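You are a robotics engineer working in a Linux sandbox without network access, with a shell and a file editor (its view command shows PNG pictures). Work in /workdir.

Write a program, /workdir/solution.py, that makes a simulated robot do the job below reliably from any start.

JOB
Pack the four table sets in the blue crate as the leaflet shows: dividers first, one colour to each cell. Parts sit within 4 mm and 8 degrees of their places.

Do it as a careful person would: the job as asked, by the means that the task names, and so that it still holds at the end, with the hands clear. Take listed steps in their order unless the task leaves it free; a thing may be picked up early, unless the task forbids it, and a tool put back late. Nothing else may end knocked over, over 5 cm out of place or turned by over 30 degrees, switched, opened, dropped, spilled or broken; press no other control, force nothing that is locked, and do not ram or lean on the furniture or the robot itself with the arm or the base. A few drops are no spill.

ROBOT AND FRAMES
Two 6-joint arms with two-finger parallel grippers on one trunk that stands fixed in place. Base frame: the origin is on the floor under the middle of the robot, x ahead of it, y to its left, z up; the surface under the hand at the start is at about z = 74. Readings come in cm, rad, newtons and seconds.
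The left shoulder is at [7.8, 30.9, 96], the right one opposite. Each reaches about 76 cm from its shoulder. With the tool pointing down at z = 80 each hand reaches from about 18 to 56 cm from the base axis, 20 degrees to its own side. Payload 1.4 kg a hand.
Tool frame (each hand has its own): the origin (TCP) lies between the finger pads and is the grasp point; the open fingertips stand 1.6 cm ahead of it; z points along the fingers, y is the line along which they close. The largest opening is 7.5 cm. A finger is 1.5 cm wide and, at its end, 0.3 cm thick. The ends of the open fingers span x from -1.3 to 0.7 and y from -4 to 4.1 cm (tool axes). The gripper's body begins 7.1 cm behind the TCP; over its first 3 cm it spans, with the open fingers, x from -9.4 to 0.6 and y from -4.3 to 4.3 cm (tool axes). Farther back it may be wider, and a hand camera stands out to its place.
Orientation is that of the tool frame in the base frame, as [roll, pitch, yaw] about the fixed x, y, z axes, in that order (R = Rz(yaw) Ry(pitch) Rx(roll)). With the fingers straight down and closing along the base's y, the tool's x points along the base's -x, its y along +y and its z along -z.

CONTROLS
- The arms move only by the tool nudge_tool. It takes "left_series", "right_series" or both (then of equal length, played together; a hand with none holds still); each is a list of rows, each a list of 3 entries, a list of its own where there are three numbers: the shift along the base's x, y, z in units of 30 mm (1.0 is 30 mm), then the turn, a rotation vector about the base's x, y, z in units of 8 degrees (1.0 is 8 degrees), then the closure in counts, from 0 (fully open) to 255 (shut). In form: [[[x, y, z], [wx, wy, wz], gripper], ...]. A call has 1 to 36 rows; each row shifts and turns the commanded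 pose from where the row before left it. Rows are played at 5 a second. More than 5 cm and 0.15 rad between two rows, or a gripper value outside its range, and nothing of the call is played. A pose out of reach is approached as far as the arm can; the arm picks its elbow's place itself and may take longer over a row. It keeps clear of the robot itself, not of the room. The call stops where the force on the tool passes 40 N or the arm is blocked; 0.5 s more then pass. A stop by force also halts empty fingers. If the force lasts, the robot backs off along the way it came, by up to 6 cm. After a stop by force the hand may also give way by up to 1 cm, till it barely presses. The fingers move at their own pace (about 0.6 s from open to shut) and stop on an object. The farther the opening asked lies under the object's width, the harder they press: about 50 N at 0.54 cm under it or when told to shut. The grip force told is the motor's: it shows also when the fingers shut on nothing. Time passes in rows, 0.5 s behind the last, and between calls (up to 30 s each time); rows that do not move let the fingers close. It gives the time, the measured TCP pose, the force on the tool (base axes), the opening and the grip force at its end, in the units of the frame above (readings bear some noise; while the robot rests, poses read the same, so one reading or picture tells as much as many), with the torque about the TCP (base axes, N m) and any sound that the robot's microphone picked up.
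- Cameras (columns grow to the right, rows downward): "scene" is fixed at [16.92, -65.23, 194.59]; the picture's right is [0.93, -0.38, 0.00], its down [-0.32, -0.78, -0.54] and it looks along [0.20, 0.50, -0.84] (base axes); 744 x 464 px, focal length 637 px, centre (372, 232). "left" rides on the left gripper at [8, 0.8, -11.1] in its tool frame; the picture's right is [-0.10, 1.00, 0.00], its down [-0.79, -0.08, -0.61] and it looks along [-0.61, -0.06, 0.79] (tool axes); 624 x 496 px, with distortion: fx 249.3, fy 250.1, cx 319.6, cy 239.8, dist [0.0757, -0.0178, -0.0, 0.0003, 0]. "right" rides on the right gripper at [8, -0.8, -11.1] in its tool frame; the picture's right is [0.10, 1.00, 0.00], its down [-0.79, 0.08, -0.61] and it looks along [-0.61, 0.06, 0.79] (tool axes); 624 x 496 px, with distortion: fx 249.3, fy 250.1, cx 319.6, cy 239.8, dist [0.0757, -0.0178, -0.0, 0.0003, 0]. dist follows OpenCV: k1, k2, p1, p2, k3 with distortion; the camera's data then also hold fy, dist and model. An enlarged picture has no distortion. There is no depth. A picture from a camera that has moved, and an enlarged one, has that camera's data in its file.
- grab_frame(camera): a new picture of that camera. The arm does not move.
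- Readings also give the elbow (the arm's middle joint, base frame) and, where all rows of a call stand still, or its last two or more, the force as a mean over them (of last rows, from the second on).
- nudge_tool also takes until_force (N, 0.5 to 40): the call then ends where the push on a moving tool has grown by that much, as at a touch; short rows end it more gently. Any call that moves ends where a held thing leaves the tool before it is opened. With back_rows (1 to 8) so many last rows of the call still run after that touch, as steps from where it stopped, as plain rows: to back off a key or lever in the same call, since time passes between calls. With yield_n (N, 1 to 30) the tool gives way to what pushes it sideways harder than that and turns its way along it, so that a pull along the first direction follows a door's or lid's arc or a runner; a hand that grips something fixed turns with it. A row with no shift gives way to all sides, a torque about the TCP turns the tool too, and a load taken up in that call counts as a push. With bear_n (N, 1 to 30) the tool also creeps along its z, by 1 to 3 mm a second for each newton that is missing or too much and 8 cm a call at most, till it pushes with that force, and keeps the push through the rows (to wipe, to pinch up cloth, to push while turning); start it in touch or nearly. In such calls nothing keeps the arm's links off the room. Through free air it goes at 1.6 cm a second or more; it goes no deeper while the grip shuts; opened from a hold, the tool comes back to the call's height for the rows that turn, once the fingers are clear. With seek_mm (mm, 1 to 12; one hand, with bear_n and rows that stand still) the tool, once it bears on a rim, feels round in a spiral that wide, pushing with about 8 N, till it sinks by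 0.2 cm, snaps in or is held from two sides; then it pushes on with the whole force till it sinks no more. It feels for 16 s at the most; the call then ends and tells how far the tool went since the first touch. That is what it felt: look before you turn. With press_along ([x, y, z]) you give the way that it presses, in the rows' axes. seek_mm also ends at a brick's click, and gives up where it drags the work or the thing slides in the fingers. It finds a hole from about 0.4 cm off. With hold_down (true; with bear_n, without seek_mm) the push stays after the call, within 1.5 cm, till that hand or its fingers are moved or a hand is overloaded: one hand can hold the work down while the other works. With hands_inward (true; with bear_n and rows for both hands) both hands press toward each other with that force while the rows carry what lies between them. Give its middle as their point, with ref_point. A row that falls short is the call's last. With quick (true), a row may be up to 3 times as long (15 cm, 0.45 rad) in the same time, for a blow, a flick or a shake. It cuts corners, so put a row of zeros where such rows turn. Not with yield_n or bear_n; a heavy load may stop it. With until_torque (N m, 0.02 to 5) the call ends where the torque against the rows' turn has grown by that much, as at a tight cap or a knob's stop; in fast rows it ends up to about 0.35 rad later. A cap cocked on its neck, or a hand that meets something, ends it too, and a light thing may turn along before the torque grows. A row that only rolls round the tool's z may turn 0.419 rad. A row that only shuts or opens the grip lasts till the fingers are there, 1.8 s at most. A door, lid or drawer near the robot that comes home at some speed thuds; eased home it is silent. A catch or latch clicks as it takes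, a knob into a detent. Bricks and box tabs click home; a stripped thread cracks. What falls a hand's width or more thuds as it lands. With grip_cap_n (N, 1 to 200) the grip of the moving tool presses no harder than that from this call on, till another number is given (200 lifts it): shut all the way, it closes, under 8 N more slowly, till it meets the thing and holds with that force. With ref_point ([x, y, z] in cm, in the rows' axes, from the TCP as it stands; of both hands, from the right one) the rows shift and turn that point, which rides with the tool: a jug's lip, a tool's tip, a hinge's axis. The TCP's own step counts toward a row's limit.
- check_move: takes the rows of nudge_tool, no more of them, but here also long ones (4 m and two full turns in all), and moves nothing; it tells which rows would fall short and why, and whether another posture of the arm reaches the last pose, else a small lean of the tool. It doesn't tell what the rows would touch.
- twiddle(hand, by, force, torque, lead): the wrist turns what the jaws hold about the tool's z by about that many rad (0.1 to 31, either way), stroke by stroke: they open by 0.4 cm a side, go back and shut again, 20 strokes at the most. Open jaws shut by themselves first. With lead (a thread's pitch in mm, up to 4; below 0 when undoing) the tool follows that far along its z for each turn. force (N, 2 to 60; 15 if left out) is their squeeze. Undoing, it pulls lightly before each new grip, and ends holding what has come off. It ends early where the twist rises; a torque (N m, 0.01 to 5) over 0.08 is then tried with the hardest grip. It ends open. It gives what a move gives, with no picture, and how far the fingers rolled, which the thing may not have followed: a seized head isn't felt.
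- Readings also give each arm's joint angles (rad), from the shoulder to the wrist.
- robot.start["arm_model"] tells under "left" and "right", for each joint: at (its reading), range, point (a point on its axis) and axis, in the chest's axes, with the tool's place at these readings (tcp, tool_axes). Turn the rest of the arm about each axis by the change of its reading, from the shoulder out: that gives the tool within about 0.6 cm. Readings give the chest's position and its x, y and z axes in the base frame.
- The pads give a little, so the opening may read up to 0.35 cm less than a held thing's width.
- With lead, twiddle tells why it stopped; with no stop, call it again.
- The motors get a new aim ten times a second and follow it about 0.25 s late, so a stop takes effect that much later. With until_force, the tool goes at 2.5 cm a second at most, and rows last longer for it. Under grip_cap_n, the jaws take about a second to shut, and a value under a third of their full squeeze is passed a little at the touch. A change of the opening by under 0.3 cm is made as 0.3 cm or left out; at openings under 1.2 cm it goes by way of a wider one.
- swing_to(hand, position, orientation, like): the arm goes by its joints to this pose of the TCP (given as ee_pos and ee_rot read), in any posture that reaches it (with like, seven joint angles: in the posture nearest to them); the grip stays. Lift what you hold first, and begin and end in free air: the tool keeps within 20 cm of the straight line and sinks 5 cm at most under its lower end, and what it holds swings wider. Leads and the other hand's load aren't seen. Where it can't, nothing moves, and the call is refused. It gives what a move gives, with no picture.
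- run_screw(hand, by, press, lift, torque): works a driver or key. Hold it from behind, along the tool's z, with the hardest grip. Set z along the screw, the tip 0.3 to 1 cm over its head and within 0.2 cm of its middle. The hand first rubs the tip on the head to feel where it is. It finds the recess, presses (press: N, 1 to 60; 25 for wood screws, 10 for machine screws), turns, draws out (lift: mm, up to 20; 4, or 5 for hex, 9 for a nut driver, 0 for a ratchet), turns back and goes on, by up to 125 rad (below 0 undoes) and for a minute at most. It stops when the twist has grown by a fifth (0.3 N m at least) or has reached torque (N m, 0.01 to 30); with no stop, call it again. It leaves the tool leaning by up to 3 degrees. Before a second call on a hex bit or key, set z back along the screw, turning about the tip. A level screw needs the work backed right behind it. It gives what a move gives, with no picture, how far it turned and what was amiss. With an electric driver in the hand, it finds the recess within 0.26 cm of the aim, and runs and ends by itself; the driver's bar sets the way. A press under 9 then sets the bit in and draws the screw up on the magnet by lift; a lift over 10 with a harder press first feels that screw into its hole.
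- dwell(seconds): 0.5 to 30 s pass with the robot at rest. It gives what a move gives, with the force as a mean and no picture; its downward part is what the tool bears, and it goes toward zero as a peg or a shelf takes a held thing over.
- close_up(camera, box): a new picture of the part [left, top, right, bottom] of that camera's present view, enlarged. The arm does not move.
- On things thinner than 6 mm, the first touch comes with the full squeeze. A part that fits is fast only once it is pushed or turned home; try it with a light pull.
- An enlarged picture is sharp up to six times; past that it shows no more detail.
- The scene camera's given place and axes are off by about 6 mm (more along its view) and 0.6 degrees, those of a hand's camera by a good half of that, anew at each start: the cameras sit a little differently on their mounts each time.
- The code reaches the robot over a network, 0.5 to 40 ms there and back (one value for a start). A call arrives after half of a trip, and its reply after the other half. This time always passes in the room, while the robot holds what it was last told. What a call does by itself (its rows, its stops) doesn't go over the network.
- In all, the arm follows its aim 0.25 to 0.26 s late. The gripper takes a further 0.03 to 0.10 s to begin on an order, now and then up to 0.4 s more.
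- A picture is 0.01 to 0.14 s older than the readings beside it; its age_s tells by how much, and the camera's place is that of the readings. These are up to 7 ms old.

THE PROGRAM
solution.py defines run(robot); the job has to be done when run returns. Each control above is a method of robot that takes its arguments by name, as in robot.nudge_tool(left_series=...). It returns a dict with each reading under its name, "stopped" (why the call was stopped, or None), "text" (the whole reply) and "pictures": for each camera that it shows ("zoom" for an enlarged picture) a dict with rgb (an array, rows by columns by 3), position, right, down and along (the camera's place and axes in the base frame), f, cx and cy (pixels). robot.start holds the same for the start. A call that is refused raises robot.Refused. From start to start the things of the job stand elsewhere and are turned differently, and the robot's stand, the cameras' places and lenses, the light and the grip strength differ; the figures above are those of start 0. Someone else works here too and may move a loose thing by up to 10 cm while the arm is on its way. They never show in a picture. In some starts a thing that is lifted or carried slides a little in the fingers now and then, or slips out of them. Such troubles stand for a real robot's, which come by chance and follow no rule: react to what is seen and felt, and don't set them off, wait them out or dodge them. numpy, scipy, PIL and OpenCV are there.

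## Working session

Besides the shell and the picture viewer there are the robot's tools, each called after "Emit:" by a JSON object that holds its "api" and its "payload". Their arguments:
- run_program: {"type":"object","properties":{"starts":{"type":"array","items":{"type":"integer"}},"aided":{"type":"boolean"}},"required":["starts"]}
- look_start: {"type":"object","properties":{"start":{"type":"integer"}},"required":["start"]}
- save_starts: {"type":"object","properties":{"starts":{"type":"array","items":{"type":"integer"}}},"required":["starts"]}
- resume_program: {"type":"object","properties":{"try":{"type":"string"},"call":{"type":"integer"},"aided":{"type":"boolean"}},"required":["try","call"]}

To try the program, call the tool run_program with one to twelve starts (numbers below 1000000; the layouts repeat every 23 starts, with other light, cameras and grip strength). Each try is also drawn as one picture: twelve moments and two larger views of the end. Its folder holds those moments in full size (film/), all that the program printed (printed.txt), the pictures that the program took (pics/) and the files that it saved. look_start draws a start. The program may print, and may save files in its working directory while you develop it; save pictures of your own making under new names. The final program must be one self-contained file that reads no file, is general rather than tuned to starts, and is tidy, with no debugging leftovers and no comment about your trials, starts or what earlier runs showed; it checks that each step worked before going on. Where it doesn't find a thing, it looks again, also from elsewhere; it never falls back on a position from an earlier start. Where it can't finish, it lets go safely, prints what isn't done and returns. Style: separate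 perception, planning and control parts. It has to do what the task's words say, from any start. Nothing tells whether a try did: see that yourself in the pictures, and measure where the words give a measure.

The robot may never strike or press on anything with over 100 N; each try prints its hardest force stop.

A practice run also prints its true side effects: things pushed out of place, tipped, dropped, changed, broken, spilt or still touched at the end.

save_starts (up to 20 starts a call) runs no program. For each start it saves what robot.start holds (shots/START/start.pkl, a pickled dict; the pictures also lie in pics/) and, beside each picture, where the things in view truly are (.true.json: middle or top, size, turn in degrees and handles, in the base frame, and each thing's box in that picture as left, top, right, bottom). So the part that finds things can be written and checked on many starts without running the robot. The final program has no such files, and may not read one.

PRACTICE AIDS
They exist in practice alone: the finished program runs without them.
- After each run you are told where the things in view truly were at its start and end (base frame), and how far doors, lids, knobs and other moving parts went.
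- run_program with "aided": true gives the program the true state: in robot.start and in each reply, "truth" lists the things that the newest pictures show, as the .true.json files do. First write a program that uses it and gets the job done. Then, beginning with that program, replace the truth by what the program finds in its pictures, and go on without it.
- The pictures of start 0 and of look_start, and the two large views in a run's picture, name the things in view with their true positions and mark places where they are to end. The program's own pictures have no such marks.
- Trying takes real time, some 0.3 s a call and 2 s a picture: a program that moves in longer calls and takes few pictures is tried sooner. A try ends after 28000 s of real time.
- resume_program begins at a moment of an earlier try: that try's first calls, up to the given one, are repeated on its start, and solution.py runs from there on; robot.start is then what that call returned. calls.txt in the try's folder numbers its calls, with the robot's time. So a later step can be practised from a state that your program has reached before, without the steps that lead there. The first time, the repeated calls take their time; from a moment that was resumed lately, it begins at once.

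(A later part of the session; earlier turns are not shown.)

```bash
cd /workdir && cat src/c_perception.py
```

```text
# ======================================================================================================
# PERCEPTION
# ======================================================================================================

RANDOM = np.random.default_rng(1)
PROFILE_STEP = 0.5


def colour_share(rgb, colour):
    """How surely pixels have a colour, from 0 to 1."""
    red, green, blue = np.moveaxis(rgb + 10, -1, 0)
    if colour == 'green':
        return np.minimum(ramp(red / green, 0.93, 0.84), ramp(blue / green, 1.15, 1.04))
    if colour == 'blue':
        return np.minimum.reduce([ramp(red / blue, 0.72, 0.6), ramp(red / green, 0.9, 0.82),
                                  ramp(green / blue, 0.9, 0.8)])
    if colour == 'yellow':
        return np.minimum.reduce([ramp(blue / green, 0.7, 0.55), ramp(green / red, 0.58, 0.68),
                                  ramp(green / red, 1.1, 1.0)])
    if colour == 'red':
        return np.minimum(ramp(green / red, 0.6, 0.48), ramp(blue / red, 0.7, 0.55))
    grey = np.minimum.reduce([ramp(red / green, 1.24, 1.14), ramp(red / green, 0.8, 0.88),
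                              ramp(blue / green, 0.7, 0.8)])
    if colour == 'white':
        return np.minimum.reduce([grey, ramp(blue / green, 1.45, 1.3), ramp(green, 35, 55)])
    return ramp(green, 130, 100)


def brightness(rgb):
    return rgb.mean(axis=-1) + 25


def ochre(rgb):
    return (rgb[..., 1] - rgb[..., 2]) / brightness(rgb)


class View:
    """A picture without distortion, with its camera's name and pose, and the arms' triangles in its axes."""

    def __init__(self, camera, picture, pose, robot):
        self.camera, self.pose, self.robot = camera, pose, robot
        self.rgb = np.asarray(picture['rgb'], np.float32)
        self.focal = picture['f']
        self.centre = np.array([picture['cx'], picture['cy']], float)
        self.size = np.array(self.rgb.shape[1::-1])

    def project(self, points):
        return points[..., :2] / np.maximum(points[..., 2:], 0.5) * self.focal + self.centre

    def rays(self, pixels):
        return np.column_stack([(pixels - self.centre) / self.focal, np.ones(len(pixels))])

    def contains(self, points, margin=4):
        pixels = self.project(points)
        return (points[..., 2] > 2) & ((pixels > margin) & (pixels < self.size - 1 - margin)).all(axis=-1)

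    @staticmethod
    def sample(image, pixels):
        pixels = np.clip(pixels, -1e4, 1e4).astype(np.float32)
        return cv2.remap(image, pixels, None, cv2.INTER_LINEAR, borderMode=cv2.BORDER_REPLICATE)

    def mask_of(self, triangles):
        """The pixels that triangles cover."""
        mask = np.zeros(self.rgb.shape[:2], np.uint8)
        for triangle in self.project(triangles[(triangles[..., 2] > 0.5).all(axis=1)]):
            cv2.fillConvexPoly(mask, triangle.round().astype(np.int32), 1)
        return cv2.dilate(mask, np.ones((3, 3), np.uint8)) > 0

    def likeness(self, thing, distance):
        """For each pixel, how well it could show the thing's telling colour."""
        smooth = cv2.GaussianBlur(self.rgb, (0, 0), 0.7)
        if thing.colour != 'white':
            return colour_share(smooth, thing.colour)

        def disc(width):
            return cv2.getStructuringElement(cv2.MORPH_ELLIPSE, (int(width * self.focal / distance) + 2 | 1,) * 2)

        if thing.painted:
            ridges = ramp(cv2.morphologyEx(ochre(smooth), cv2.MORPH_TOPHAT, disc(0.9)), 0.04, 0.1)
            return cv2.dilate(ridges * ramp(smooth[..., 0] - smooth[..., 1], 0, 8), disc(0.3))
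        light = np.log(brightness(smooth))
        return colour_share(smooth, 'white') * ramp(cv2.morphologyEx(light, cv2.MORPH_TOPHAT, disc(6)), 0.05, 0.25)


# ------------------------------------------------------------------------------------------------------
# Fitting an outline to the edges in a picture
# ------------------------------------------------------------------------------------------------------

def edge_profiles(view, colour, pixels, across, looks, scale, offsets):
    """Looks along each point's normal. Gives, per offset, how well an edge there fits, and its exact offset."""
    places = pixels[:, None] + offsets[:, None] * across[:, None]
    along = (across[:, ::-1] * (-1.2, 1.2))[:, None]
    rgb = sum(view.sample(view.rgb, places + k * along) for k in (-1, 0, 1)) / 3
    slope = gaussian_filter1d(rgb, 1.4, axis=1, order=1) / PROFILE_STEP / brightness(rgb)[..., None]
    contrast = np.linalg.norm(slope, axis=2)
    share = colour_share(gaussian_filter1d(rgb, 1.0, axis=1), colour)

    def beside(values, distance):
        steps = np.rint(np.reshape(distance, (-1, 1)) / PROFILE_STEP).astype(int)
        return np.take_along_axis(values, np.clip(np.arange(len(offsets)) + steps, 0, len(offsets) - 1), axis=1)

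    inside, outside, radius = beside(share, -2), beside(share, 2.5), BEAD_RADIUS * scale
    strength = contrast.copy()
    match = inside * (1 - (0.45 if colour in ('green', 'white', 'dark') else 1.0) * outside)
    shade, bead = looks == SHADE, looks == BEAD
    strength[shade] = np.maximum(-slope.sum(axis=2) / 1.7, 0)[shade]
    match[shade] = np.maximum(inside, outside)[shade]
    if bead.any() and colour == 'white':
        tint = gaussian_filter1d(ochre(rgb), 1.0, axis=1)
        core = sum(beside(tint, k * radius) for k in np.linspace(-1, 1, 7)) / 7
        flanks = beside(tint, -radius - 2), beside(tint, radius + 2)
        strength[bead] = np.maximum(core - sum(flanks) / 2, 0)[bead]
        match[bead] = ramp(core - np.maximum(*flanks), 0.01, 0.06)[bead]
    elif bead.any():
        strength[bead] = np.sqrt(beside(contrast, -radius) * beside(contrast, radius))[bead]
        match[bead] = 0.8 * beside(share, -radius - 2)[bead]

    before, after = beside(strength, -PROFILE_STEP), beside(strength, PROFILE_STEP)
    peaks = (strength > before) & (strength > after)
    exact = offsets + PROFILE_STEP * peaks * (after - before) / np.maximum(4 * strength - 2 * (before + after), 1e-9)
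    return peaks * match * strength / (strength + 0.04), exact


def vote(evidence, offsets, jacobian, spread, tolerance):
    """The twist, among random ones, that puts the most outline points near fitting edges."""
    root, best = np.linalg.cholesky(spread), np.zeros((1, 6))
    for width in (1.2, 0.5, 0.25):
        reach = max(1.0, tolerance * width) / PROFILE_STEP
        near = gaussian_filter1d(maximum_filter1d(evidence, int(2 * reach) | 1, axis=1), reach / 2, axis=1)
        trials = np.concatenate([best, np.resize(best, (500, 6)) + width * RANDOM.standard_normal((500, 6))])
        places = np.rint((trials @ root.T @ jacobian.T - offsets[0]) / PROFILE_STEP).astype(int)
        scores = near[np.arange(len(near)), np.clip(places, 0, len(offsets) - 1)].mean(axis=1)
        best = trials[np.argsort(0.004 * (trials ** 2).sum(axis=1) - scores)[:10]]
    return root @ best[0]


# A fitted pose in the camera's axes. The edges alone ask for the twist that solves information @ twist = pull.
# Of count visible points the share quality lies on edges; surprise is the squared deviation from the expected pose.
Sighting = namedtuple('Sighting', 'pose information pull quality count surprise')


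def visible_outline(view, thing, pose, blockers):
    outline = thing.outline(inverse(pose)[:3, 3])
    points = apply(pose, outline.points)
    shown = view.contains(points)
    shown[shown] = ~behind(points[shown], blockers, 0.25)
    return Outline(*(column[shown] for column in outline))


def fit_outline(view, thing, expected, spread, blockers, start=None):
    """Fits a thing's pose near the expected one, whose twist has the covariance spread. None if too little shows."""
    prior = np.zeros((7, 7))
    prior[:6, :6], prior[6, 6] = np.linalg.inv(spread), 1.0
    pose, doubt = (expected, spread) if start is None else (start, spread / 9)
    for step in range(5):
        points, normals, looks = visible_outline(view, thing, pose, blockers)
        if len(points) < 14:
            return None
        seen, across = apply(pose, points), normals @ pose[:2, :3].T
        scale = view.focal / (seen[:, 2] * np.linalg.norm(across, axis=1))
        jacobian = scale[:, None] * np.column_stack([normals, np.cross(points, normals)])
        noise = np.hypot(0.5, 0.025 * scale) * np.where((looks == BEAD) & (not thing.painted), 2, 1)
        deviation = np.minimum(np.sqrt(((jacobian @ doubt) * jacobian).sum(axis=1) + 2 * noise ** 2), 16)
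        reach = math.ceil(3 * deviation.max() + BEAD_RADIUS * scale.max() + 4)
        offsets = np.arange(-reach, reach + 0.1, PROFILE_STEP)
        evidence, exact = edge_profiles(view, thing.colour, view.project(seen), unit(across), looks, scale, offsets)
        if step < 2 and np.median(deviation / noise) > 2.5:
            pose = pose @ from_twist(vote(evidence, offsets, jacobian, doubt, np.median(deviation) / 2))
            rough = jacobian / np.median(deviation)
            doubt = np.linalg.inv(np.linalg.inv(doubt) + 25 * rough.T @ rough / len(points))
            continue

        weighed = evidence * np.exp(-0.5 * (offsets / (1.5 * deviation[:, None])) ** 2)
        chosen = np.arange(len(points)), weighed.argmax(axis=1)
        found, fitting = exact[chosen], ramp(evidence[chosen], 0.12, 0.35)
        # The seventh unknown lets the whole outline seem a little too wide or too narrow.
        design = np.column_stack([jacobian, np.hypot(0.25, 0.02 * scale)])
        so_far, change = np.append(twist_between(expected, pose), 0), np.zeros(7)
        for width in (deviation, (deviation + noise) / 2, noise, noise):
            weights = fitting / noise ** 2 / (1 + ((found - design @ change) / (2 * width)) ** 2) ** 2
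            normal, pull = design.T * weights @ design, design.T @ (weights * found)
            change = np.linalg.solve(normal + prior, pull - prior @ so_far)
        quality = np.mean(fitting * (abs(found - design @ change) < 2.5 * noise))
        information = normal[:6, :6] - np.outer(normal[:6, 6], normal[:6, 6]) / (normal[6, 6] + 1)
        pull = pull[:6] - normal[:6, 6] * pull[6] / (normal[6, 6] + 1) - information @ change[:6]
        pose, doubt = pose @ from_twist(change[:6]), np.linalg.inv(prior[:6, :6] + information / 30)
        if step and abs(design[:, :6] @ change[:6]).max() < 0.3:
            break
    twist = twist_between(expected, pose)
    return Sighting(pose, information, pull, quality, len(points), twist @ prior[:6, :6] @ twist)


# ------------------------------------------------------------------------------------------------------
# Searching a picture for a thing by its colour
# ------------------------------------------------------------------------------------------------------

def poses_from_twists(twists):
    poses = np.tile(np.eye(4), (len(twists), 1, 1))
    poses[:, :3, :3], poses[:, :3, 3] = Rotation.from_rotvec(twists[:, 3:]).as_matrix(), twists[:, :3]
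    return poses


class ColourSearch:
    """Rates poses in the camera's axes: the thing's colour should fill its outline and end there."""

    def __init__(self, view, thing, distance, hidden):
        self.view, self.shape = view, thing.shape
        self.probes = self.shape.rim_points(28) if thing.painted else self.shape.surface_points(48)
        self.corners = self.shape.corners[ConvexHull(self.shape.corners).vertices]
        likeness = view.likeness(thing, distance)
        self.pixels = np.argwhere((likeness > 0.6) & ~hidden)[:, ::-1]
        self.map = cv2.GaussianBlur(np.where(hidden, 0.4, likeness).astype(np.float32), (0, 0), 1.0)
        self.map[[0, -1]] = self.map[:, [0, -1]] = 0.4

    def scores(self, poses):
        axes, origins = poses[:, :3, :3], poses[:, None, :3, 3]
        rays = unit(axes @ self.shape.middle + origins[:, 0])
        sideways = unit(np.cross(rays[:, None], circle(14)))
        extremes = self.corners[(sideways @ axes @ self.corners.T).argmax(axis=2)]
        outside = extremes @ axes.transpose(0, 2, 1) + origins + 0.7 * sideways
        inside = self.probes @ axes.transpose(0, 2, 1) + origins
        filled, spilt = (self.view.sample(self.map, self.view.project(points)).mean(axis=1)
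                         for points in (inside, outside))
        return filled - 0.6 * spilt

    def climb(self, poses, spread, rounds=6):
        """Improves each pose by ever smaller random twists. Gives the poses and their scores, the best first."""
        root, rows = np.linalg.cholesky(spread), np.arange(len(poses))
        for step in range(rounds):
            twists = 0.7 ** step * RANDOM.standard_normal((60, 6)) @ root.T
            twists[0] = 0
            trials = poses[:, None] @ poses_from_twists(twists)
            scores = self.scores(trials.reshape(-1, 4, 4)).reshape(len(poses), -1)
            poses = trials[rows, scores.argmax(axis=1)]
        order = np.argsort(-scores.max(axis=1))
        return poses[order], scores.max(axis=1)[order]

    def near(self, expected, spread):
        """The best pose within the spread about an expected one."""
        poses = expected @ poses_from_twists(RANDOM.multivariate_normal(np.zeros(6), spread, 1000))
        return self.climb(poses[np.argsort(-self.scores(poses))[:10]], spread / 4)[0][0]

    def resting(self, camera, rest, yaws):
        """Likely poses of the thing on a level surface; rest is its pose there but for x, y and yaw."""
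        if len(self.pixels) < 20:
            return []
        count = 4000
        rays = self.view.rays(RANDOM.choice(self.pixels, count)) @ camera[:3, :3].T
        poses = poses_from_twists(np.outer(RANDOM.uniform(*yaws, count), (0, 0, 0, 0, 0, 1))) @ rest
        probes = np.einsum('nij,nj->ni', poses[:, :3, :3], RANDOM.choice(self.probes, count)) + poses[:, :3, 3]
        depths = (probes[:, 2] - camera[2, 3]) / np.minimum(rays[:, 2], -0.05)
        poses[:, :2, 3] += (camera[:3, 3] + depths[:, None] * rays - probes)[:, :2]
        poses = inverse(camera) @ poses[on_table(poses[:, :3, 3]) & (unit(rays)[:, 2] < -0.4)]
        if not len(poses):
            return []
        poses = apart(poses[np.argsort(-self.scores(poses))], 1.5, 12)
        spread = resting_spread(rest, 0.15 * self.shape.radius, min(0.12, (yaws[1] - yaws[0]) / 8))
        poses, scores = self.climb(poses, spread, 8)
        return apart(poses[scores > 0.5], 3.0, 5)


def on_table(points):
    return (points[..., 0] > 15) & (points[..., 0] < 75) & (abs(points[..., 1]) < 90)


def apart(poses, distance, count):
    """The first poses that keep a distance from each other."""
    chosen = []
    while len(poses) and len(chosen) < count:
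        chosen.append(poses[0])
        poses = poses[np.linalg.norm(poses[:, :3, 3] - poses[0, :3, 3], axis=1) > distance]
    return np.array(chosen)


def spread_of(shifts, turns, about=np.eye(4)):
    """The covariance of a twist, from the deviations along and about the axes of the frame `about`."""
    root = adjoint(about) * np.concatenate([np.broadcast_to(shifts, 3), np.broadcast_to(turns, 3)])
    return root @ root.T + 1e-10 * np.eye(6)


def resting_spread(pose, slide, spin, rise=0.02, tip=0.002):
    """The spread of a thing that rests on a level surface."""
    return spread_of((slide, slide, rise), (tip, tip, spin), inverse(moved(pose, -pose[:3, 3])))


def adjoint(pose):
    """Turns a twist of a frame into the twist of its parent that moves the frame alike."""
    matrix = np.zeros((6, 6))
    matrix[:3, :3] = matrix[3:, 3:] = pose[:3, :3]
    matrix[:3, 3:] = np.cross(pose[:3, 3], pose[:3, :3].T).T
    return matrix
```

```bash
cd /workdir && cat src/d_world.py
```

```text
# ------------------------------------------------------------------------------------------------------
# Tracking: one Kalman filter over the things, the cameras' mounts and the arms' errors
# ------------------------------------------------------------------------------------------------------

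class Frame:
    """Something whose pose in its parent's axes is estimated. Without a parent it stands in the room."""

    def __init__(self, local=np.eye(4), parent=None):
        self.local, self.parent = local, parent

    @property
    def pose(self):
        return self.local if self.parent is None else self.parent.pose @ self.local

    def own_sensitivity(self):
        return np.eye(6)

    def correct(self, change):
        self.local = self.local @ from_twist(change)


class Thing(Frame):
    def __init__(self, kind, colour, shape=None):
        super().__init__()
        self.kind, self.colour = kind, colour
        self.shape = shape or SHAPES.get(kind) or DIVIDERS[colour]
        self.round = isinstance(self.shape, Vessel)
        self.painted = self.round and colour == 'white'

    def __str__(self):
        return f'{self.colour} {self.kind}'

    def outline(self, eye):
        return self.shape.rim_outline(eye, True) if self.painted else self.shape.outline(eye)


class OpenJaws(Shape):
    """The open fingers, by which a hand's camera sees how it sits on its mount."""

    def __init__(self):
        super().__init__([solid.corners + sign * FULL_GAP / 2 * Y
                          for sign, finger in FINGERS.items() for solid in finger.solids])

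    def outline(self, eye):
        outline = super().outline(eye)
        return Outline(*(column[(outline.points[:, ::2] > -4.2).all(axis=1)] for column in outline))


class Hand:
    """The true tool. Each joint is off its reading by an offset, its gearing, sag, play and a slow drift."""
    DEVIATIONS = np.array([[0.03] * 6, [0.005] * 6, [0, 0.002, 0.004, 0.012, 0.012, 0], [0.002] * 6, [0.002] * 6])

    def __init__(self, name):
        self.name, self.parent = name, Frame()
        self.errors = np.zeros(self.DEVIATIONS.shape)
        self.errors[3] = -0.0013
        self.reading, self.play, self.gap, self.grip_force = None, np.zeros(6), FULL_GAP, 0.0
        self.local = None

    @property
    def pose(self):
        return self.parent.local @ self.local

    def causes(self, q):
        return np.array([np.ones(6), q - (0, 0.5, 1.5, 1, 1.57, 0), gravity_torques(self.name, q) - (0, 9, 5, 0, 0, 0),
                         self.play, np.ones(6)])

    def excess(self, q):
        """How far the true joints lie beyond their readings."""
        return (self.errors * self.causes(q)).sum(axis=0)

    def correct(self, change=0.0):
        self.errors += np.resize(change, self.errors.shape)
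        self.local = tool_at(self.name, self.reading + self.excess(self.reading))

    def own_sensitivity(self):
        return np.tile(tool_jacobian(self.name, self.reading), len(self.errors)) * self.causes(self.reading).ravel()

    def rates(self, point):
        """How a point that rides with the tool moves through the room for a turn of each joint."""
        return self.pose[:3, :3] @ adjoint(shift(*-point))[:3] @ tool_jacobian(self.name, self.reading)

    def reading_for(self, pose):
        """The joint readings at which the tool truly has a pose; None if it is too far away."""
        q = joints_for(self.name, inverse(self.parent.local) @ pose)
        return None if q is None else q - self.excess(q - self.errors[0])

    def bodies(self, q, gap, fingers=FINGERS):
        """The arm at the readings q, as (pose, shape) pairs: the two fingers, the palm, the camera, the links."""
        *links, tool = (self.parent.local @ frame for frame in link_frames(self.name, q + self.excess(q)))
        return ([(tool @ shift(y=sign * gap / 2), shape) for sign, shape in fingers.items()]
                + [(tool, PALM), (tool, HAND_CAMERA[self.name])] + list(zip(links, ARM_LINKS)))


class Tracker:
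    MODEL_ERROR = spread_of(0.025, 0.002)

    def __init__(self):
        self.blocks, self.covariance = {}, np.zeros((0, 0))

    def restart(self, frame, spread):
        """Forgets what was known of a frame's errors."""
        if frame not in self.blocks:
            self.blocks[frame] = slice(len(self.covariance), len(self.covariance) + len(spread))
            self.covariance = np.pad(self.covariance, (0, len(spread)))
        self.covariance[self.blocks[frame]] = self.covariance[:, self.blocks[frame]] = 0
        self.loosen(frame, spread)

    def loosen(self, frame, spread):
        self.covariance[self.blocks[frame], self.blocks[frame]] += spread

    def spread(self, frame):
        return self.covariance[self.blocks[frame], self.blocks[frame]].copy()

    def drift(self, hand, travel):
        """Lets a hand's drift wander as its joints travel."""
        kept = math.exp(-travel / 0.6)
        rows = np.arange(self.blocks[hand].stop - 6, self.blocks[hand].stop)
        self.covariance[rows] *= kept
        self.covariance[:, rows] *= kept
        self.covariance[rows, rows] += (1 - kept ** 2) * Hand.DEVIATIONS[-1] ** 2

    def sensitivity(self, frame):
        if frame.parent is None:
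            matrix = np.zeros((6, len(self.covariance)))
        else:
            matrix = adjoint(inverse(frame.local)) @ self.sensitivity(frame.parent)
        matrix[:, self.blocks[frame]] += frame.own_sensitivity()
        return matrix

    def relation(self, origin, frame):
        """A frame's pose in another's axes, its spread, and its sensitivity to the filter's state."""
        pose = inverse(origin.pose) @ frame.pose
        matrix = self.sensitivity(frame) - adjoint(inverse(pose)) @ self.sensitivity(origin)
        return pose, matrix @ self.covariance @ matrix.T + self.MODEL_ERROR, matrix

    def absorb(self, camera, thing, sighting):
        """Corrects all frames by a sighting; after a large correction, once more from there."""
        for _ in range(2):
            pose, spread, matrix = self.relation(camera, thing)
            damping = np.linalg.inv(np.eye(6) + sighting.information @ spread)
            lever = self.covariance @ matrix.T
            change = lever @ damping @ (sighting.information @ twist_between(pose, sighting.pose) + sighting.pull)
            for frame, block in self.blocks.items():
                frame.correct(change[block])
            if np.linalg.norm(matrix[:3] @ change) < 1.0:
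                break
        self.covariance -= lever @ damping @ sighting.information @ lever.T
        self.covariance = (self.covariance + self.covariance.T) / 2


class World:
    """What is known of the robot and of the things on the table."""
    GOOD, SURPRISE = 0.55, 30

    def __init__(self, start):
        self.tracker, self.things, self.crate = Tracker(), [], None
        self.hands = {name: Hand(name) for name in HANDS}
        for hand in self.hands.values():
            self.tracker.restart(hand.parent, spread_of(0.2, (0.008, 0.008, 0.001), shift(*arm_base(hand.name))))
            self.tracker.restart(hand, np.diag(Hand.DEVIATIONS.ravel() ** 2))
        self.read(start)
        self.cameras = {}
        for name, picture in start['pictures'].items():
            pose, hand = shift(*picture['position']), self.hands.get(name)
            axes = np.column_stack([picture[axis] for axis in ('right', 'down', 'along')])
            pose[:3, :3] = Rotation.from_matrix(axes).as_matrix()
            self.cameras[name] = Frame(inverse(tool_at(name, hand.reading)) @ pose if hand else pose, hand)
            self.tracker.restart(self.cameras[name], spread_of((0.35, 0.35, 0.6), 0.007) if hand
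                                 else spread_of((0.7, 0.7, 1.3), 0.012))
        self.jaws = {name: Thing('jaws', 'dark', OpenJaws()) for name in HANDS}
        for name, jaws in self.jaws.items():
            jaws.parent = self.hands[name]
            self.tracker.restart(jaws, spread_of(0.04, 0.005))

    def read(self, reply, commands=None):
        """Takes in the readings of a reply; the joints' commands tell on which side of their play they lie."""
        for name, hand in self.hands.items():
            pose = shift(*reply[f'{name}_ee_pos'])
            pose[:3, :3] = Rotation.from_euler('xyz', reply[f'{name}_ee_rot']).as_matrix()
            reading = np.delete(np.array(reply[f'{name}_joint angles'], float), 2)
            weights = np.repeat([1 / 0.01, 1 / 0.001], 3)
            rows = np.vstack([tool_jacobian(name, reading) * weights[:, None], np.eye(6) / 0.001])
            misfit = np.append(twist_between(tool_at(name, reading), pose) * weights, np.zeros(6))
            reading += np.linalg.lstsq(rows, misfit, rcond=None)[0]
            if commands:
                self.tracker.drift(hand, np.linalg.norm(reading - hand.reading))
                hand.play = np.clip((commands[hand] - reading) / (0.002, 0.01, 0.01, 0.008, 0.008, 0.008), -1, 1)
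            hand.reading = reading
            hand.gap, hand.grip_force = reply[f'{name}_finger_gap'], reply[f'{name}_finger_force']
            hand.correct()

    def put(self, thing, pose, spread, parent=None):
        """Believes a thing to be at a pose in the room from now on, and to move with a parent."""
        thing.parent, thing.local = parent, pose if parent is None else inverse(parent.pose) @ pose
        self.tracker.restart(thing, spread)
        if thing not in self.things:
            self.things.append(thing)

    def of_kind(self, kind, colour=None):
        return [thing for thing in self.things if thing.kind == kind and colour in (None, thing.colour)]

    def view(self, camera, picture):
        """A picture that was taken just now."""
        bodies = [body for hand in self.hands.values() for body in hand.bodies(hand.reading, hand.gap, FINGER_COVERS)
                  if body[1] is not HAND_CAMERA.get(camera)]
        pose = self.cameras[camera].pose
        return View(camera, picture, pose, triangles_from(pose, bodies + [(np.eye(4), TRUNK)]))

    def blockers(self, view, thing, pose):
        """The triangles that may hide a thing at a pose, both in a camera's axes."""
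        middle, bodies = apply(pose, thing.shape.middle), []
        for other in self.things:
            centre = apply(inverse(view.pose) @ other.pose, other.shape.middle)
            nearest = middle * np.clip(centre @ middle / (middle @ middle), 0, 1)
            if other is not thing and np.linalg.norm(centre - nearest) < other.shape.radius + thing.shape.radius:
                bodies.append((other.pose, other.shape))
        return np.concatenate([view.robot, triangles_from(view.pose, bodies)])

    def absorb(self, view, thing, sighting):
        self.tracker.absorb(self.cameras[view.camera], thing, sighting)
        view.pose = self.cameras[view.camera].pose

    def see_jaws(self, view):
        """Corrects a hand camera's mount by the open fingers in its picture."""
        jaws = self.jaws[view.camera]
        expected, spread, _ = self.tracker.relation(self.cameras[view.camera], jaws)
        sighting = fit_outline(view, jaws, expected, spread, np.zeros((0, 3, 3)))
        if sighting and sighting.quality > self.GOOD:
            self.absorb(view, jaws, sighting)

    def fit(self, view, thing, expected, spread):
        """Fits a thing near a pose in the camera's axes. None if too little of it shows."""
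        if not view.contains(apply(expected, thing.shape.cloud[::10])).any():
            return None
        blockers = self.blockers(view, thing, expected)
        sighting = fit_outline(view, thing, expected, spread, blockers)
        if sighting and sighting.quality < 0.8 and np.trace(spread[:3, :3]) > 0.6:
            search = ColourSearch(view, thing, expected[2, 3], view.mask_of(view.robot))
            second = fit_outline(view, thing, expected, spread, blockers, search.near(expected, spread))
            if second and second.quality * second.count > sighting.quality * sighting.count:
                return second
        return sighting

    def observe(self, view, thing, slack=None):
        """Updates by a thing in a picture; if it isn't where expected, it may have moved by the spread slack.

        True if it was found, False if not, None if the picture doesn't show its place."""
        expected, spread, _ = self.tracker.relation(self.cameras[view.camera], thing)
        sighting = self.fit(view, thing, expected, spread)
        if sighting is None:
            return None
        if slack is not None and (sighting.quality < 0.85 or sighting.surprise > self.SURPRISE):
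            second = self.fit(view, thing, expected, spread + slack)
            if second and second.quality > self.GOOD and (second.quality > sighting.quality + 0.12
                                                          or sighting.surprise > self.SURPRISE):
                self.tracker.loosen(thing, slack)
                sighting = second
        if sighting.quality < self.GOOD or sighting.surprise > self.SURPRISE:
            return False
        self.absorb(view, thing, sighting)
        return True

    def candidates(self, view, thing, rests, yaws):
        """Poses in the room at which a picture may show a thing resting, apart from the other known things."""
        known = [(other.pose, other.shape) for other in self.things if other not in (thing, self.crate)]
        hidden = view.mask_of(np.concatenate([view.robot, triangles_from(view.pose, known)]))
        search = ColourSearch(view, thing, 1.15 * (view.pose[2, 3] - TRAY_Z - 4), hidden)
        for rest in rests:
            spread = resting_spread(rest, 0.5, SPIN_DOUBT[thing.kind], 0.1, 0.02)
            for pose in search.resting(view.pose, rest, yaws):
                sighting = fit_outline(view, thing, pose, spread, self.blockers(view, thing, pose))
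                if sighting and sighting.quality > self.GOOD:
                    yield come_to_rest(view.pose @ sighting.pose, rest, view.pose[:3, 3])

    def support(self, views, thing, pose):
        """How well several pictures agree that a thing rests near a pose, and the pose that they agree on."""
        spread = resting_spread(pose, 0.35, SPIN_DOUBT[thing.kind], 0.25, 0.025)
        information = np.linalg.inv(resting_spread(pose, 1.0, SPIN_DOUBT[thing.kind]))
        pull, votes = np.zeros(6), []
        for view in views:
            sighting = self.fit(view, thing, inverse(view.pose) @ pose, spread)
            if sighting is None:
                continue
            shown = sighting.count / len(thing.outline(inverse(sighting.pose)[:3, 3]).points)
            votes.append(shown * max(-0.3, sighting.quality - 0.015 * sighting.surprise - 0.5))
            if votes[-1] > 0:
                weight = np.linalg.solve(np.eye(6) + sighting.information @ spread, sighting.information)
                information += weight
                pull += weight @ twist_between(pose, view.pose @ sighting.pose)
        return sum(votes) - 0.7 * max(votes + [0]), pose @ from_twist(np.linalg.solve(information, pull))

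    def discover(self, views, wanted):
        """Adds things that several pictures show standing; wanted gives the number for each kind and colour."""
        found = []
        for (kind, colour), number in wanted.items():
            if len(self.of_kind(kind, colour)) < number:
                sample = Thing(kind, colour)
                poses = [pose for view in views
                         for pose in self.candidates(view, sample, [shift(z=TRAY_Z)], STANDING_YAWS[kind])]
                found += [(*self.support(views, sample, pose), Thing(kind, colour))
                          for pose in apart(np.array(poses), 0.7, 20)]
        for score, pose, thing in sorted(found, key=lambda entry: -entry[0]):
            if (score > 0.2 and len(self.of_kind(thing.kind, thing.colour)) < wanted[thing.kind, thing.colour]
                    and not any(overlap(thing, pose, other) for other in self.things)):
                self.put(thing, pose, resting_spread(pose, 0.4, SPIN_DOUBT[thing.kind], 0.05,
                                                     0.003 if thing.round else 0.03))

    def discover_crate(self, view):
        crate = Thing('crate', 'blue')
        search = ColourSearch(view, crate, 50, view.mask_of(view.robot))
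        for pose in search.resting(view.pose, shift(z=TABLE_Z), STANDING_YAWS['crate']):
            sighting = self.fit(view, crate, pose, spread_of(2.0, 0.06))
            if sighting and sighting.quality * sighting.count > 90:
                pose = come_to_rest(view.pose @ sighting.pose, shift(z=TABLE_Z), view.pose[:3, 3])
                self.crate = self.crate or crate
                self.put(self.crate, pose, resting_spread(pose, 3.0, 0.05, 0.05))
                return self.observe(view, self.crate)
        return False


STANDING_YAWS = {'crate': (-45 * DEG, 45 * DEG), 'divider': (65 * DEG, 115 * DEG), 'spoon': (-10 * DEG, 10 * DEG),
                 'dish': (0, 0), 'bowl': (0, 0), 'cup': (0, 0)}
SPIN_DOUBT = {'crate': 0.03, 'divider': 0.03, 'spoon': 0.1, 'dish': 0.002, 'bowl': 0.002, 'cup': 0.002}


def triangles_from(camera, bodies):
    """The triangles of (pose, shape) pairs in a camera's axes."""
    return np.concatenate([np.zeros((0, 3, 3))]
                          + [apply(inverse(camera) @ pose, shape.triangles) for pose, shape in bodies])


def come_to_rest(pose, rest, eye):
    """A seen pose, given the tilt of a resting pose and slid along its line of sight to that one's height."""
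    ray, spin = pose[:3, 3] - eye, pose @ inverse(rest)
    x, y, _ = eye + ray * (rest[2, 3] - eye[2]) / ray[2]
    return shift(x, y) @ turn('z', math.atan2(spin[1, 0], spin[0, 0])) @ rest


def overlap(thing, pose, other):
    """Whether a thing at a pose would stand where another one is."""
    def covers(shape, frame, point):
        return (abs(apply(inverse(frame), point)[:2]) < shape.corners[:, :2].max(axis=0) + 1.0).all()
    return covers(other.shape, other.pose, pose[:3, 3]) or covers(thing.shape, pose, other.pose[:3, 3])
```

```bash
cd /workdir && cat src/e_planning.py src/f_control.py
```

```text
# ======================================================================================================
# PLANNING
# ======================================================================================================

LIFT, CRUISING_Z = 6.5, TABLE_Z + 17.5
FINGERS_DOWN = turn('y', math.pi)
FINGER_APEX, FINGER_WEDGE = np.array([FINGER_FRONT, 0, 2.73]), 41.4 * DEG

# ------------------------------------------------------------------------------------------------------
# The leaflet: where each part belongs, in the crate's axes
# ------------------------------------------------------------------------------------------------------

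Place = namedtuple('Place', 'kind colour local')
CELL_COLOURS = {(1, 1): 'green', (1, -1): 'white', (-1, 1): 'white', (-1, -1): 'green'}
FOOT_HEIGHTS = {'dish': Crate.FLOOR, 'bowl': Crate.FLOOR + 0.4, 'cup': Crate.FLOOR + 0.8}


def leaflet_steps():
    steps = [[Place('divider', 'yellow', shift(z=Crate.FLOOR) @ turn('z', 90 * DEG))],
             [Place('divider', 'red', shift(z=Crate.FLOOR))]]
    for kind, height in FOOT_HEIGHTS.items():
        steps.append([Place(kind, colour, shift(x * Crate.CELL, y * Crate.CELL, height))
                      for (x, y), colour in CELL_COLOURS.items()])
    steps.append([Place('spoon', colour,
                        shift(x * Crate.POCKET, y * Crate.POCKET, Crate.FLOOR) @ turn('z', math.atan2(y, x)))
                  for (x, y), colour in CELL_COLOURS.items()])
    return steps


def symmetries(thing):
    """The turns about its z that leave a thing looking the same."""
    count = 24 if thing.round else 2 if thing.kind == 'divider' else 1
    return [turn('z', 2 * math.pi * k / count) for k in range(count)]


# ------------------------------------------------------------------------------------------------------
# Grasps
# ------------------------------------------------------------------------------------------------------

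# The tool's pose in a part's axes as the fingers close and once they have squared the part; the gap that they come
# with, hold at and leave with; how much less the grasp is liked than the best; and how the part stands in its place
# when it is let go.
Grasp = namedtuple('Grasp', 'closing holding entry_gap width exit_gap cost release', defaults=[np.eye(4)])


def pinch(depth, tilt):
    """The tool reaching down over an edge that runs along x, tilted along the edge toward its camera."""
    apex_depth = depth + 1.33 * math.cos(tilt - 24 * DEG)
    sideways = apex_depth * (math.tan(tilt) + math.tan(tilt - FINGER_WEDGE)) / 2
    return shift(sideways, 0, -apex_depth) @ FINGERS_DOWN @ turn('y', -tilt) @ shift(*-FINGER_APEX)


def tilt_cost(tilt):
    return ((tilt - 8 * DEG) / (30 * DEG)) ** 2


def grasps_for(thing):
    flips = np.eye(4), turn('z', math.pi)
    if thing.kind == 'divider':
        for offset, tilt, lean in itertools.product((-3, 3, -6.5, -9.5), (5 * DEG, 22 * DEG, 35 * DEG),
                                                    np.array([0, -10, 10, -20, 20, -30, 30]) * DEG):
            closing = shift(offset, 0, 3.3) @ turn('x', lean) @ shift(z=0.9) @ pinch(1.9, tilt)
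            yield Grasp(closing, shift(offset, 0, 4.2) @ pinch(1.9, tilt), 2.4, 0.3, 1.6,
                        tilt_cost(tilt) + (offset / 7) ** 2 + abs(lean) / (8 * DEG))
    elif thing.kind == 'spoon':
        for tilt, flip in itertools.product(np.array([-10, 5, 20, 35, 50, 62]) * DEG, flips):
            pose = shift(0.35, 0, 10.2) @ turn('z', 90 * DEG) @ flip @ FINGERS_DOWN @ turn('y', -tilt) @ shift(0.9, 0, 0.9)
            yield Grasp(pose, pose, 3.2, 1.1, 2.6, tilt_cost(tilt))
    elif thing.kind == 'cup':
        for tilt in np.array([0, 12, 24, 35, 44]) * DEG:
            pose = shift(z=thing.shape.rim_z) @ pinch(1.3, tilt)
            yield Grasp(pose, pose, FULL_GAP, 5.8, 6.8, tilt_cost(tilt))
    else:
        # A dish's wall is so flat that the fingers have room in its cell only if it is let go with their side raised.
        flare, depth, raises = {'dish': (33, 1.1, (15, 22)), 'bowl': (10, 1.7, (0,))}[thing.kind]
        rim, foot = shift(0, thing.shape.rim_radius, thing.shape.rim_z), shift(y=-thing.shape.wall[0, 0])
        for tilt, flip, upright, raised in itertools.product(np.array([5, 20, 32]) * DEG, flips, (0, 0.4), raises):
            closing, holding = (rim @ turn('x', -lean * DEG) @ flip @ pinch(depth, tilt)
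                                for lean in ((1 - upright) * flare, flare))
            yield Grasp(closing, holding, 1.9, 0.35, 2.3 if raised else 1.5, tilt_cost(tilt) + upright + raised / 10,
                        foot @ turn('x', raised * DEG) @ inverse(foot))


# ------------------------------------------------------------------------------------------------------
# Free space
# ------------------------------------------------------------------------------------------------------

class Surroundings:
    """What an arm has to keep clear of: the table, the things, and the leaflet that leans back behind the crate."""

    def __init__(self, world, ignored=()):
        clouds = [apply(thing.pose, thing.shape.cloud) for thing in world.things if thing not in ignored]
        if world.crate is not None:
            y, z = np.meshgrid(np.arange(-24, 24.1), np.arange(36.0))
            foot = max([apply(thing.pose, thing.shape.corners)[:, 0].max() for thing in world.things
                        if thing.parent is None] + [world.crate.pose[0, 3] + Crate.HALF + 1])
            clouds.append(np.stack([foot + 0.3 * z, world.crate.pose[1, 3] + y, TABLE_Z + z], axis=2).reshape(-1, 3))
        clouds.append(box(np.arange(SHELF[0][1], 12, -1), np.arange(*SHELF[1]), np.linspace(*SHELF[2], 5)))
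        self.points = np.concatenate(clouds)
        self.tree = KDTree(self.points)

    def clearance(self, bodies, limit=2.0):
        """The least distance of (pose, shape) pairs from everything, up to a limit."""
        for pose, shape in bodies:
            limit = min(limit, (shape.corners @ pose[2, :3]).min() + pose[2, 3] - TRAY_Z)
            near = self.tree.query_ball_point(apply(pose, shape.middle), shape.radius + max(limit, 0))
            if near and limit > 0:
                points = apply(inverse(pose), self.points[near])
                limit = min(solid.distance(points, limit) for solid in shape.solids)
        return limit

    def arm_clearance(self, hand, q, gap, load=None, limit=2.0):
        """The clearance of an arm and of the thing that it holds."""
        bodies = hand.bodies(q, gap)
        if load is not None:
            bodies.append((bodies[2][0] @ load.local, load.shape))
        return self.clearance(bodies, limit)


def way_out(tool):
    """The direction in which fingers leave a part: as near to straight up as the plane between them allows."""
    return unit(Z - tool[2, 1] * tool[:3, 1])


def posture_cost(hand, tool):
    """How awkward it is to come down to a tool pose and to go up from it; infinite if impossible."""
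    room = 1.0
    for lift in (0 * Z, LIFT * Z, 4 * way_out(tool)):
        room = min(room, joint_room(hand.reading_for(moved(tool, lift))))
        if room < 0.035:
            return math.inf
    return 1.5 * ramp(room, 0.3, 0.035) ** 2


Stance = namedtuple('Stance', 'cost tool')


def best_stance(hand, surroundings, tools, gap, preference=lambda tool: 0.0):
    """The best of several tool poses, by posture and by clearance."""
    best = Stance(math.inf, None)
    for stance in sorted((Stance(posture_cost(hand, tool) + preference(tool), tool) for tool in tools),
                         key=lambda stance: stance.cost):
        if stance.cost >= best.cost:
            break
        bodies = hand.bodies(hand.reading_for(stance.tool), gap)
        clearance = min(surroundings.clearance(bodies[:2], 1.0), surroundings.clearance(bodies[2:]) / 2 - 0.15)
        cost = stance.cost + 3 * ramp(clearance, 0.8, 0.0) ** 2
        if clearance > 0.02 and cost < best.cost:
            best = Stance(cost, stance.tool)
    return best


Transfer = namedtuple('Transfer', 'cost hand grasp pick drop')


def plan_transfer(world, thing, goal, hands=HANDS, start=None):
    """The best hand and grasp to take a thing to a goal pose, with the tool's poses at both ends."""
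    surroundings, start = Surroundings(world, [thing]), thing.pose if start is None else start
    best = Transfer(math.inf, None, None, None, None)
    for grasp, name in itertools.product(sorted(grasps_for(thing), key=lambda grasp: grasp.cost), hands):
        if grasp.cost >= best.cost:
            break
        hand = world.hands[name]
        pick = best_stance(hand, surroundings, [start @ spin @ grasp.closing for spin in symmetries(thing)],
                           grasp.entry_gap)
        if grasp.cost + pick.cost < best.cost:
            drop = best_stance(hand, surroundings, [goal @ spin @ grasp.release @ grasp.holding
                                                    for spin in symmetries(thing)], grasp.exit_gap)
            if grasp.cost + pick.cost + drop.cost < best.cost:
                best = Transfer(grasp.cost + pick.cost + drop.cost, hand, grasp, pick.tool, drop.tool)
    return best


def plan_path(hand, surroundings, goal, gap, load=None):
    """Joint readings that lead to a goal, arching up and drawing in no more than it takes to keep clear."""
    start = hand.reading
    shares = np.linspace(0, 1, 3 + int(max(abs(goal - start) * (50, 45, 35, 25, 18, 16)) / 1.5))
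    wanted = 0.9 * min(surroundings.arm_clearance(hand, q, gap, load) for q in (start, goal))
    wanted = wanted + (1.8 - wanted) * ramp(np.minimum(shares, 1 - shares) * len(shares), 1, 5)
    arch = np.sin(ramp(np.minimum(shares, 1 - shares), 0, 0.25) * math.pi / 2)
    best = -math.inf, None
    for rise, fold in ((0, 0), (0.06, 0), (0.12, 0), (0.2, 0), (0.08, 0.3), (0.2, 0.3), (0.35, 0), (0.35, 0.4),
                       (0.2, 0.7), (0.5, 0.7)):
        detour = np.array([0, -rise - fold / 2, fold, rise - fold / 2, 0, 0])
        path = np.clip(start + shares[:, None] * (goal - start) + arch[:, None] * detour, JOINT_LOW, JOINT_HIGH)
        spare = 0.0
        for q, distance in zip(path[1:-1], wanted[1:-1]):
            spare = min(spare, surroundings.arm_clearance(hand, q, gap, load) - distance)
            if spare <= best[0]:
                break
        if spare > best[0]:
            best = spare, path
        if spare >= 0:
            break
    return best[1]


def parking_joints(world, hand):
    """A folded posture beside the work that hides the least of it from the scene camera."""
    middle = (45, 15, TRAY_Z) if world.crate is None else world.crate.pose[:3, 3]
    camera = world.cameras['scene'].pose
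    points = apply(inverse(camera), box((-12, 0, 12), (-12, 0, 12), (4,)) + middle)
    postures = [np.array([-outward * DEG, -0.1, 1.85, 1.25, math.pi / 2, 0]) for outward in (50, 70, 90, 35)]
    return min(postures, key=lambda q: behind(points, triangles_from(camera, hand.bodies(q, FULL_GAP)), 0).sum())


def lookouts():
    """Drawn-in postures from which the hands' cameras scan the table, for as long as nothing on it is known."""
    return [(name, np.array([inward * DEG, -0.25, 1.95, 0.95, math.pi / 2, 0]))
            for name, inward in (('left', 20), ('left', 0), ('left', 45), ('right', 40), ('left', -25), ('right', 10))]


def viewpoint(hand, surroundings, target, used):
    """A posture from which a hand's camera has a target above the fingers: steeply, and unlike the used ones."""
    eye, sight = np.array([8.0, 0, -11.1]), unit(np.array([-0.25, 0, 1]))
    toward = target - arm_base(hand.name)
    options = []
    for distance, swing, tilt, roll in itertools.product((31, 36, 42), (0, -50, 50), (0, 12, 24, 36, 50),
                                                         (0, -35, 35, -70, 70)):
        axes = (turn('z', math.atan2(toward[1], toward[0]) + swing * DEG) @ turn('y', -tilt * DEG)
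                @ turn('z', (roll - swing) * DEG) @ FINGERS_DOWN)
        tool = shift(*target) @ axes @ shift(*-(eye + distance * sight))
        q = hand.reading_for(tool)
        if tool[2, 3] > CRUISING_Z and joint_room(q) > 0.05 and q[2] < 2.4:
            novelty = min([np.linalg.norm((q - other) * (1.5, 1, 1, 1, 1, 0.5)) for other in used] + [1.0])
            options.append((2.5 * (1 + apply(axes, sight)[2]) + 0.002 * (abs(roll) + abs(swing))
                            + 0.4 / (novelty + 0.01), q))
    return next((q for _, q in sorted(options, key=lambda option: option[0])
                 if surroundings.arm_clearance(hand, q, FULL_GAP, limit=4) > 3.5), None)


# ======================================================================================================
# CONTROL
# ======================================================================================================

class Blocked(Exception):
    """A move was stopped short."""


class Drive:
    """Commands for one arm. Friction makes each joint rest short of its command, so the command leads the goal."""
    LEAST_TURN = 0.0012

    def __init__(self, hand):
        self.hand, self.command, self.closure = hand, hand.reading, 0
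        self.in_step = False
        self.heading = np.zeros(6)
        self.friction = np.ones((2, 6))

    def usual_lead(self, q):
        torques = abs(gravity_torques(self.hand.name, q))
        return np.array([4.5, 2.0, 6.0, 8.5, 9.0, 9.0]) / 1000 + torques * np.array([0, 2.0, 2.0, 7.0, 10.0, 0]) / 1000

    def commands_along(self, path):
        """The commands under which the readings follow a path. A joint that is to stay is eased off."""
        commands, reached, lead = [], self.hand.reading, self.command - self.hand.reading
        limit = self.usual_lead(reached) * np.where(abs(path - reached).max(axis=0) > self.LEAST_TURN, 2.5, 0.5)
        lead = np.clip(lead, -limit, limit)
        for q in path:
            moving = abs(q - reached) > self.LEAST_TURN
            self.heading = np.where(moving, np.sign(q - reached), self.heading)
            needed = self.usual_lead(q) * np.where(self.heading > 0, *self.friction)
            sticking = self.heading * lead - abs(q - self.hand.reading) / 4
            lead, reached = np.where(moving, [self.heading * np.maximum(needed, sticking), q], [lead, reached])
            commands.append(np.clip(reached + lead, JOINT_LOW, JOINT_HIGH))
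        return commands

    def learn(self, before):
        """Learns the friction from how far the joints that have just moved rest behind their command."""
        q = self.hand.reading
        share = np.clip(self.heading * (self.command - q) / self.usual_lead(q), 0.3, 2.5)
        for row, sign in zip(self.friction, (1, -1)):
            row += 0.25 * (share - row) * ((self.heading == sign) & (sign * (q - before) > 0.004))

    def rows(self, commands, stride):
        """Rows for nudge_tool that pass through the commands, moving by about stride in each."""
        poses = [tool_at(self.hand.name, q) for q in [self.command] + commands]
        steps = [twist_between(*pair) for pair in zip(poses, poses[1:])]
        lengths = np.cumsum([0] + [max(np.linalg.norm(step[:3]), 32 * np.linalg.norm(step[3:])) + 1e-6 for step in steps])
        count = math.ceil(lengths[-1] / stride) + (3 if lengths[-1] > 2 * stride else 0)
        paces = np.minimum(np.minimum(np.arange(1, count + 1) / 2, np.arange(count, 0, -1) ** 1.5 / 6), 1)
        rows, last = [], poses[0]
        for length in np.cumsum(paces) / paces.sum() * lengths[-1]:
            q = [np.interp(length, lengths, joint) for joint in np.transpose([self.command] + commands)]
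            pose = tool_at(self.hand.name, q)
            rows.append([((pose[:3, 3] - last[:3, 3]) / 3).tolist(),
                         (rotation_vector(pose @ inverse(last)) / (8 * DEG)).tolist(), self.closure])
            last = pose
        self.command = commands[-1]
        return rows

    def pause(self, count):
        return [[[0, 0, 0], [0, 0, 0], self.closure]] * count


class Rig:
    """The robot's controls, in terms of true poses."""

    def __init__(self, robot, world):
        self.robot, self.world = robot, world
        self.drives = {hand: Drive(hand) for hand in world.hands.values()}

    def call(self, control, **arguments):
        reply = getattr(self.robot, control)(**arguments)
        self.world.read(reply, {hand: drive.command for hand, drive in self.drives.items()})
        return reply

    def picture(self, camera, target=None, radius=0.0):
        """A new view without distortion: the whole field, or enlarged round a target."""
        lens = self.robot.start['pictures'][camera]
        size = np.array(lens['rgb'].shape[1::-1], float)
        middle, half = size / 2, size / 2
        if target is not None:
            point = apply(inverse(self.world.cameras[camera].pose), target)
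            half = half * np.clip(radius * lens['f'] / point[2] / half[1], 1 / 6, 1)
            middle = np.clip(point[:2] / point[2] * lens['f'] + (lens['cx'], lens['cy']), half, size - half)
        reply = self.robot.close_up(camera=camera, box=np.concatenate([middle - half, middle + half]).round(2).tolist())
        return self.world.view(camera, reply['pictures']['zoom'])

    def get_in_step(self, hand):
        """Makes the arm's command known, by sending the arm to where it is. It must be in free air."""
        drive = self.drives[hand]
        if not drive.in_step:
            drive.command = np.clip(hand.reading, JOINT_LOW, JOINT_HIGH)
            pose = tool_at(hand.name, drive.command)
            self.call('swing_to', hand=hand.name, position=pose[:3, 3].tolist(),
                      orientation=Rotation.from_matrix(pose[:3, :3]).as_euler('xyz').tolist())
            drive.in_step = True

    def play(self, hand, rows, **options):
        drive = self.drives[hand]
        for first in range(0, len(rows), 36):
            reply = self.call('nudge_tool', **{f'{hand.name}_series': rows[first:first + 36]}, **options)
            if reply['stopped'] or 'out of reach' in reply['text']:
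                drive.command, drive.in_step = hand.reading, False
                raise Blocked(reply['stopped'] or 'out of reach')

    def follow(self, hand, path, stride=3.6):
        """Moves along joint readings and waits till the arm rests."""
        drive, before = self.drives[hand], hand.reading
        self.play(hand, drive.rows(drive.commands_along(path), stride) + drive.pause(3))
        drive.learn(before)

    def line(self, hand, *goals, stride=1.5):
        """Moves the tool straight from pose to pose."""
        path = []
        for start, end in zip((hand.pose,) + goals, goals):
            twist = twist_between(start, end)
            count = math.ceil(max(np.linalg.norm(twist[:3]), 20 * np.linalg.norm(twist[3:])) / 0.4 + 1e-9)
            path += [hand.reading_for(start @ from_twist(twist * k / count)) for k in range(1, count + 1)]
        if any(q is None for q in path):
            raise Blocked('out of reach')
        self.follow(hand, path, stride)

    def aim(self, hand, points, targets, tolerance):
        """Trims the wrist till the shoulder alone can lower points that ride with the tool onto their targets.

        The wrist makes the finest steps. Of the targets' heights, only the first counts."""
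        weights = np.array([1, 1, 1] + [1, 1, 0] * (len(points) - 1))
        reluctance = np.diag([1e3, 0, 1e3, 1, 1, 3])
        for _ in range(8):
            rates = np.vstack([hand.rates(point) for point in points]) * weights[:, None]
            misses = (targets - apply(hand.pose, points)).ravel() * weights
            trim = np.linalg.solve(rates.T @ rates + reluctance ** 2, rates.T @ misses) * (0, 0, 0, 1, 1, 1)
            if np.linalg.norm((rates @ trim).reshape(-1, 3)[:, :2], axis=1).max() < tolerance:
                break
            self.follow(hand, [hand.reading + trim])

    def lower(self, hand, point, height, stride=0.6):
        """Takes a point that rides with the tool to a height, by the shoulder alone. Gives how far it stays above."""
        turn_needed = (height - apply(hand.pose, point)[2]) / hand.rates(point)[2, 1]
        self.follow(hand, [hand.reading + turn_needed * np.eye(6)[1]], stride)
        return apply(hand.pose, point)[2] - height

    def set_gap(self, hand, gap):
        """Sets the opening that the fingers take in the next move."""
        self.drives[hand].closure = round(255 * (1 - gap / FULL_GAP))

    def grip(self, hand, gap, **options):
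        self.set_gap(hand, gap)
        self.play(hand, self.drives[hand].pause(2), **options)
```

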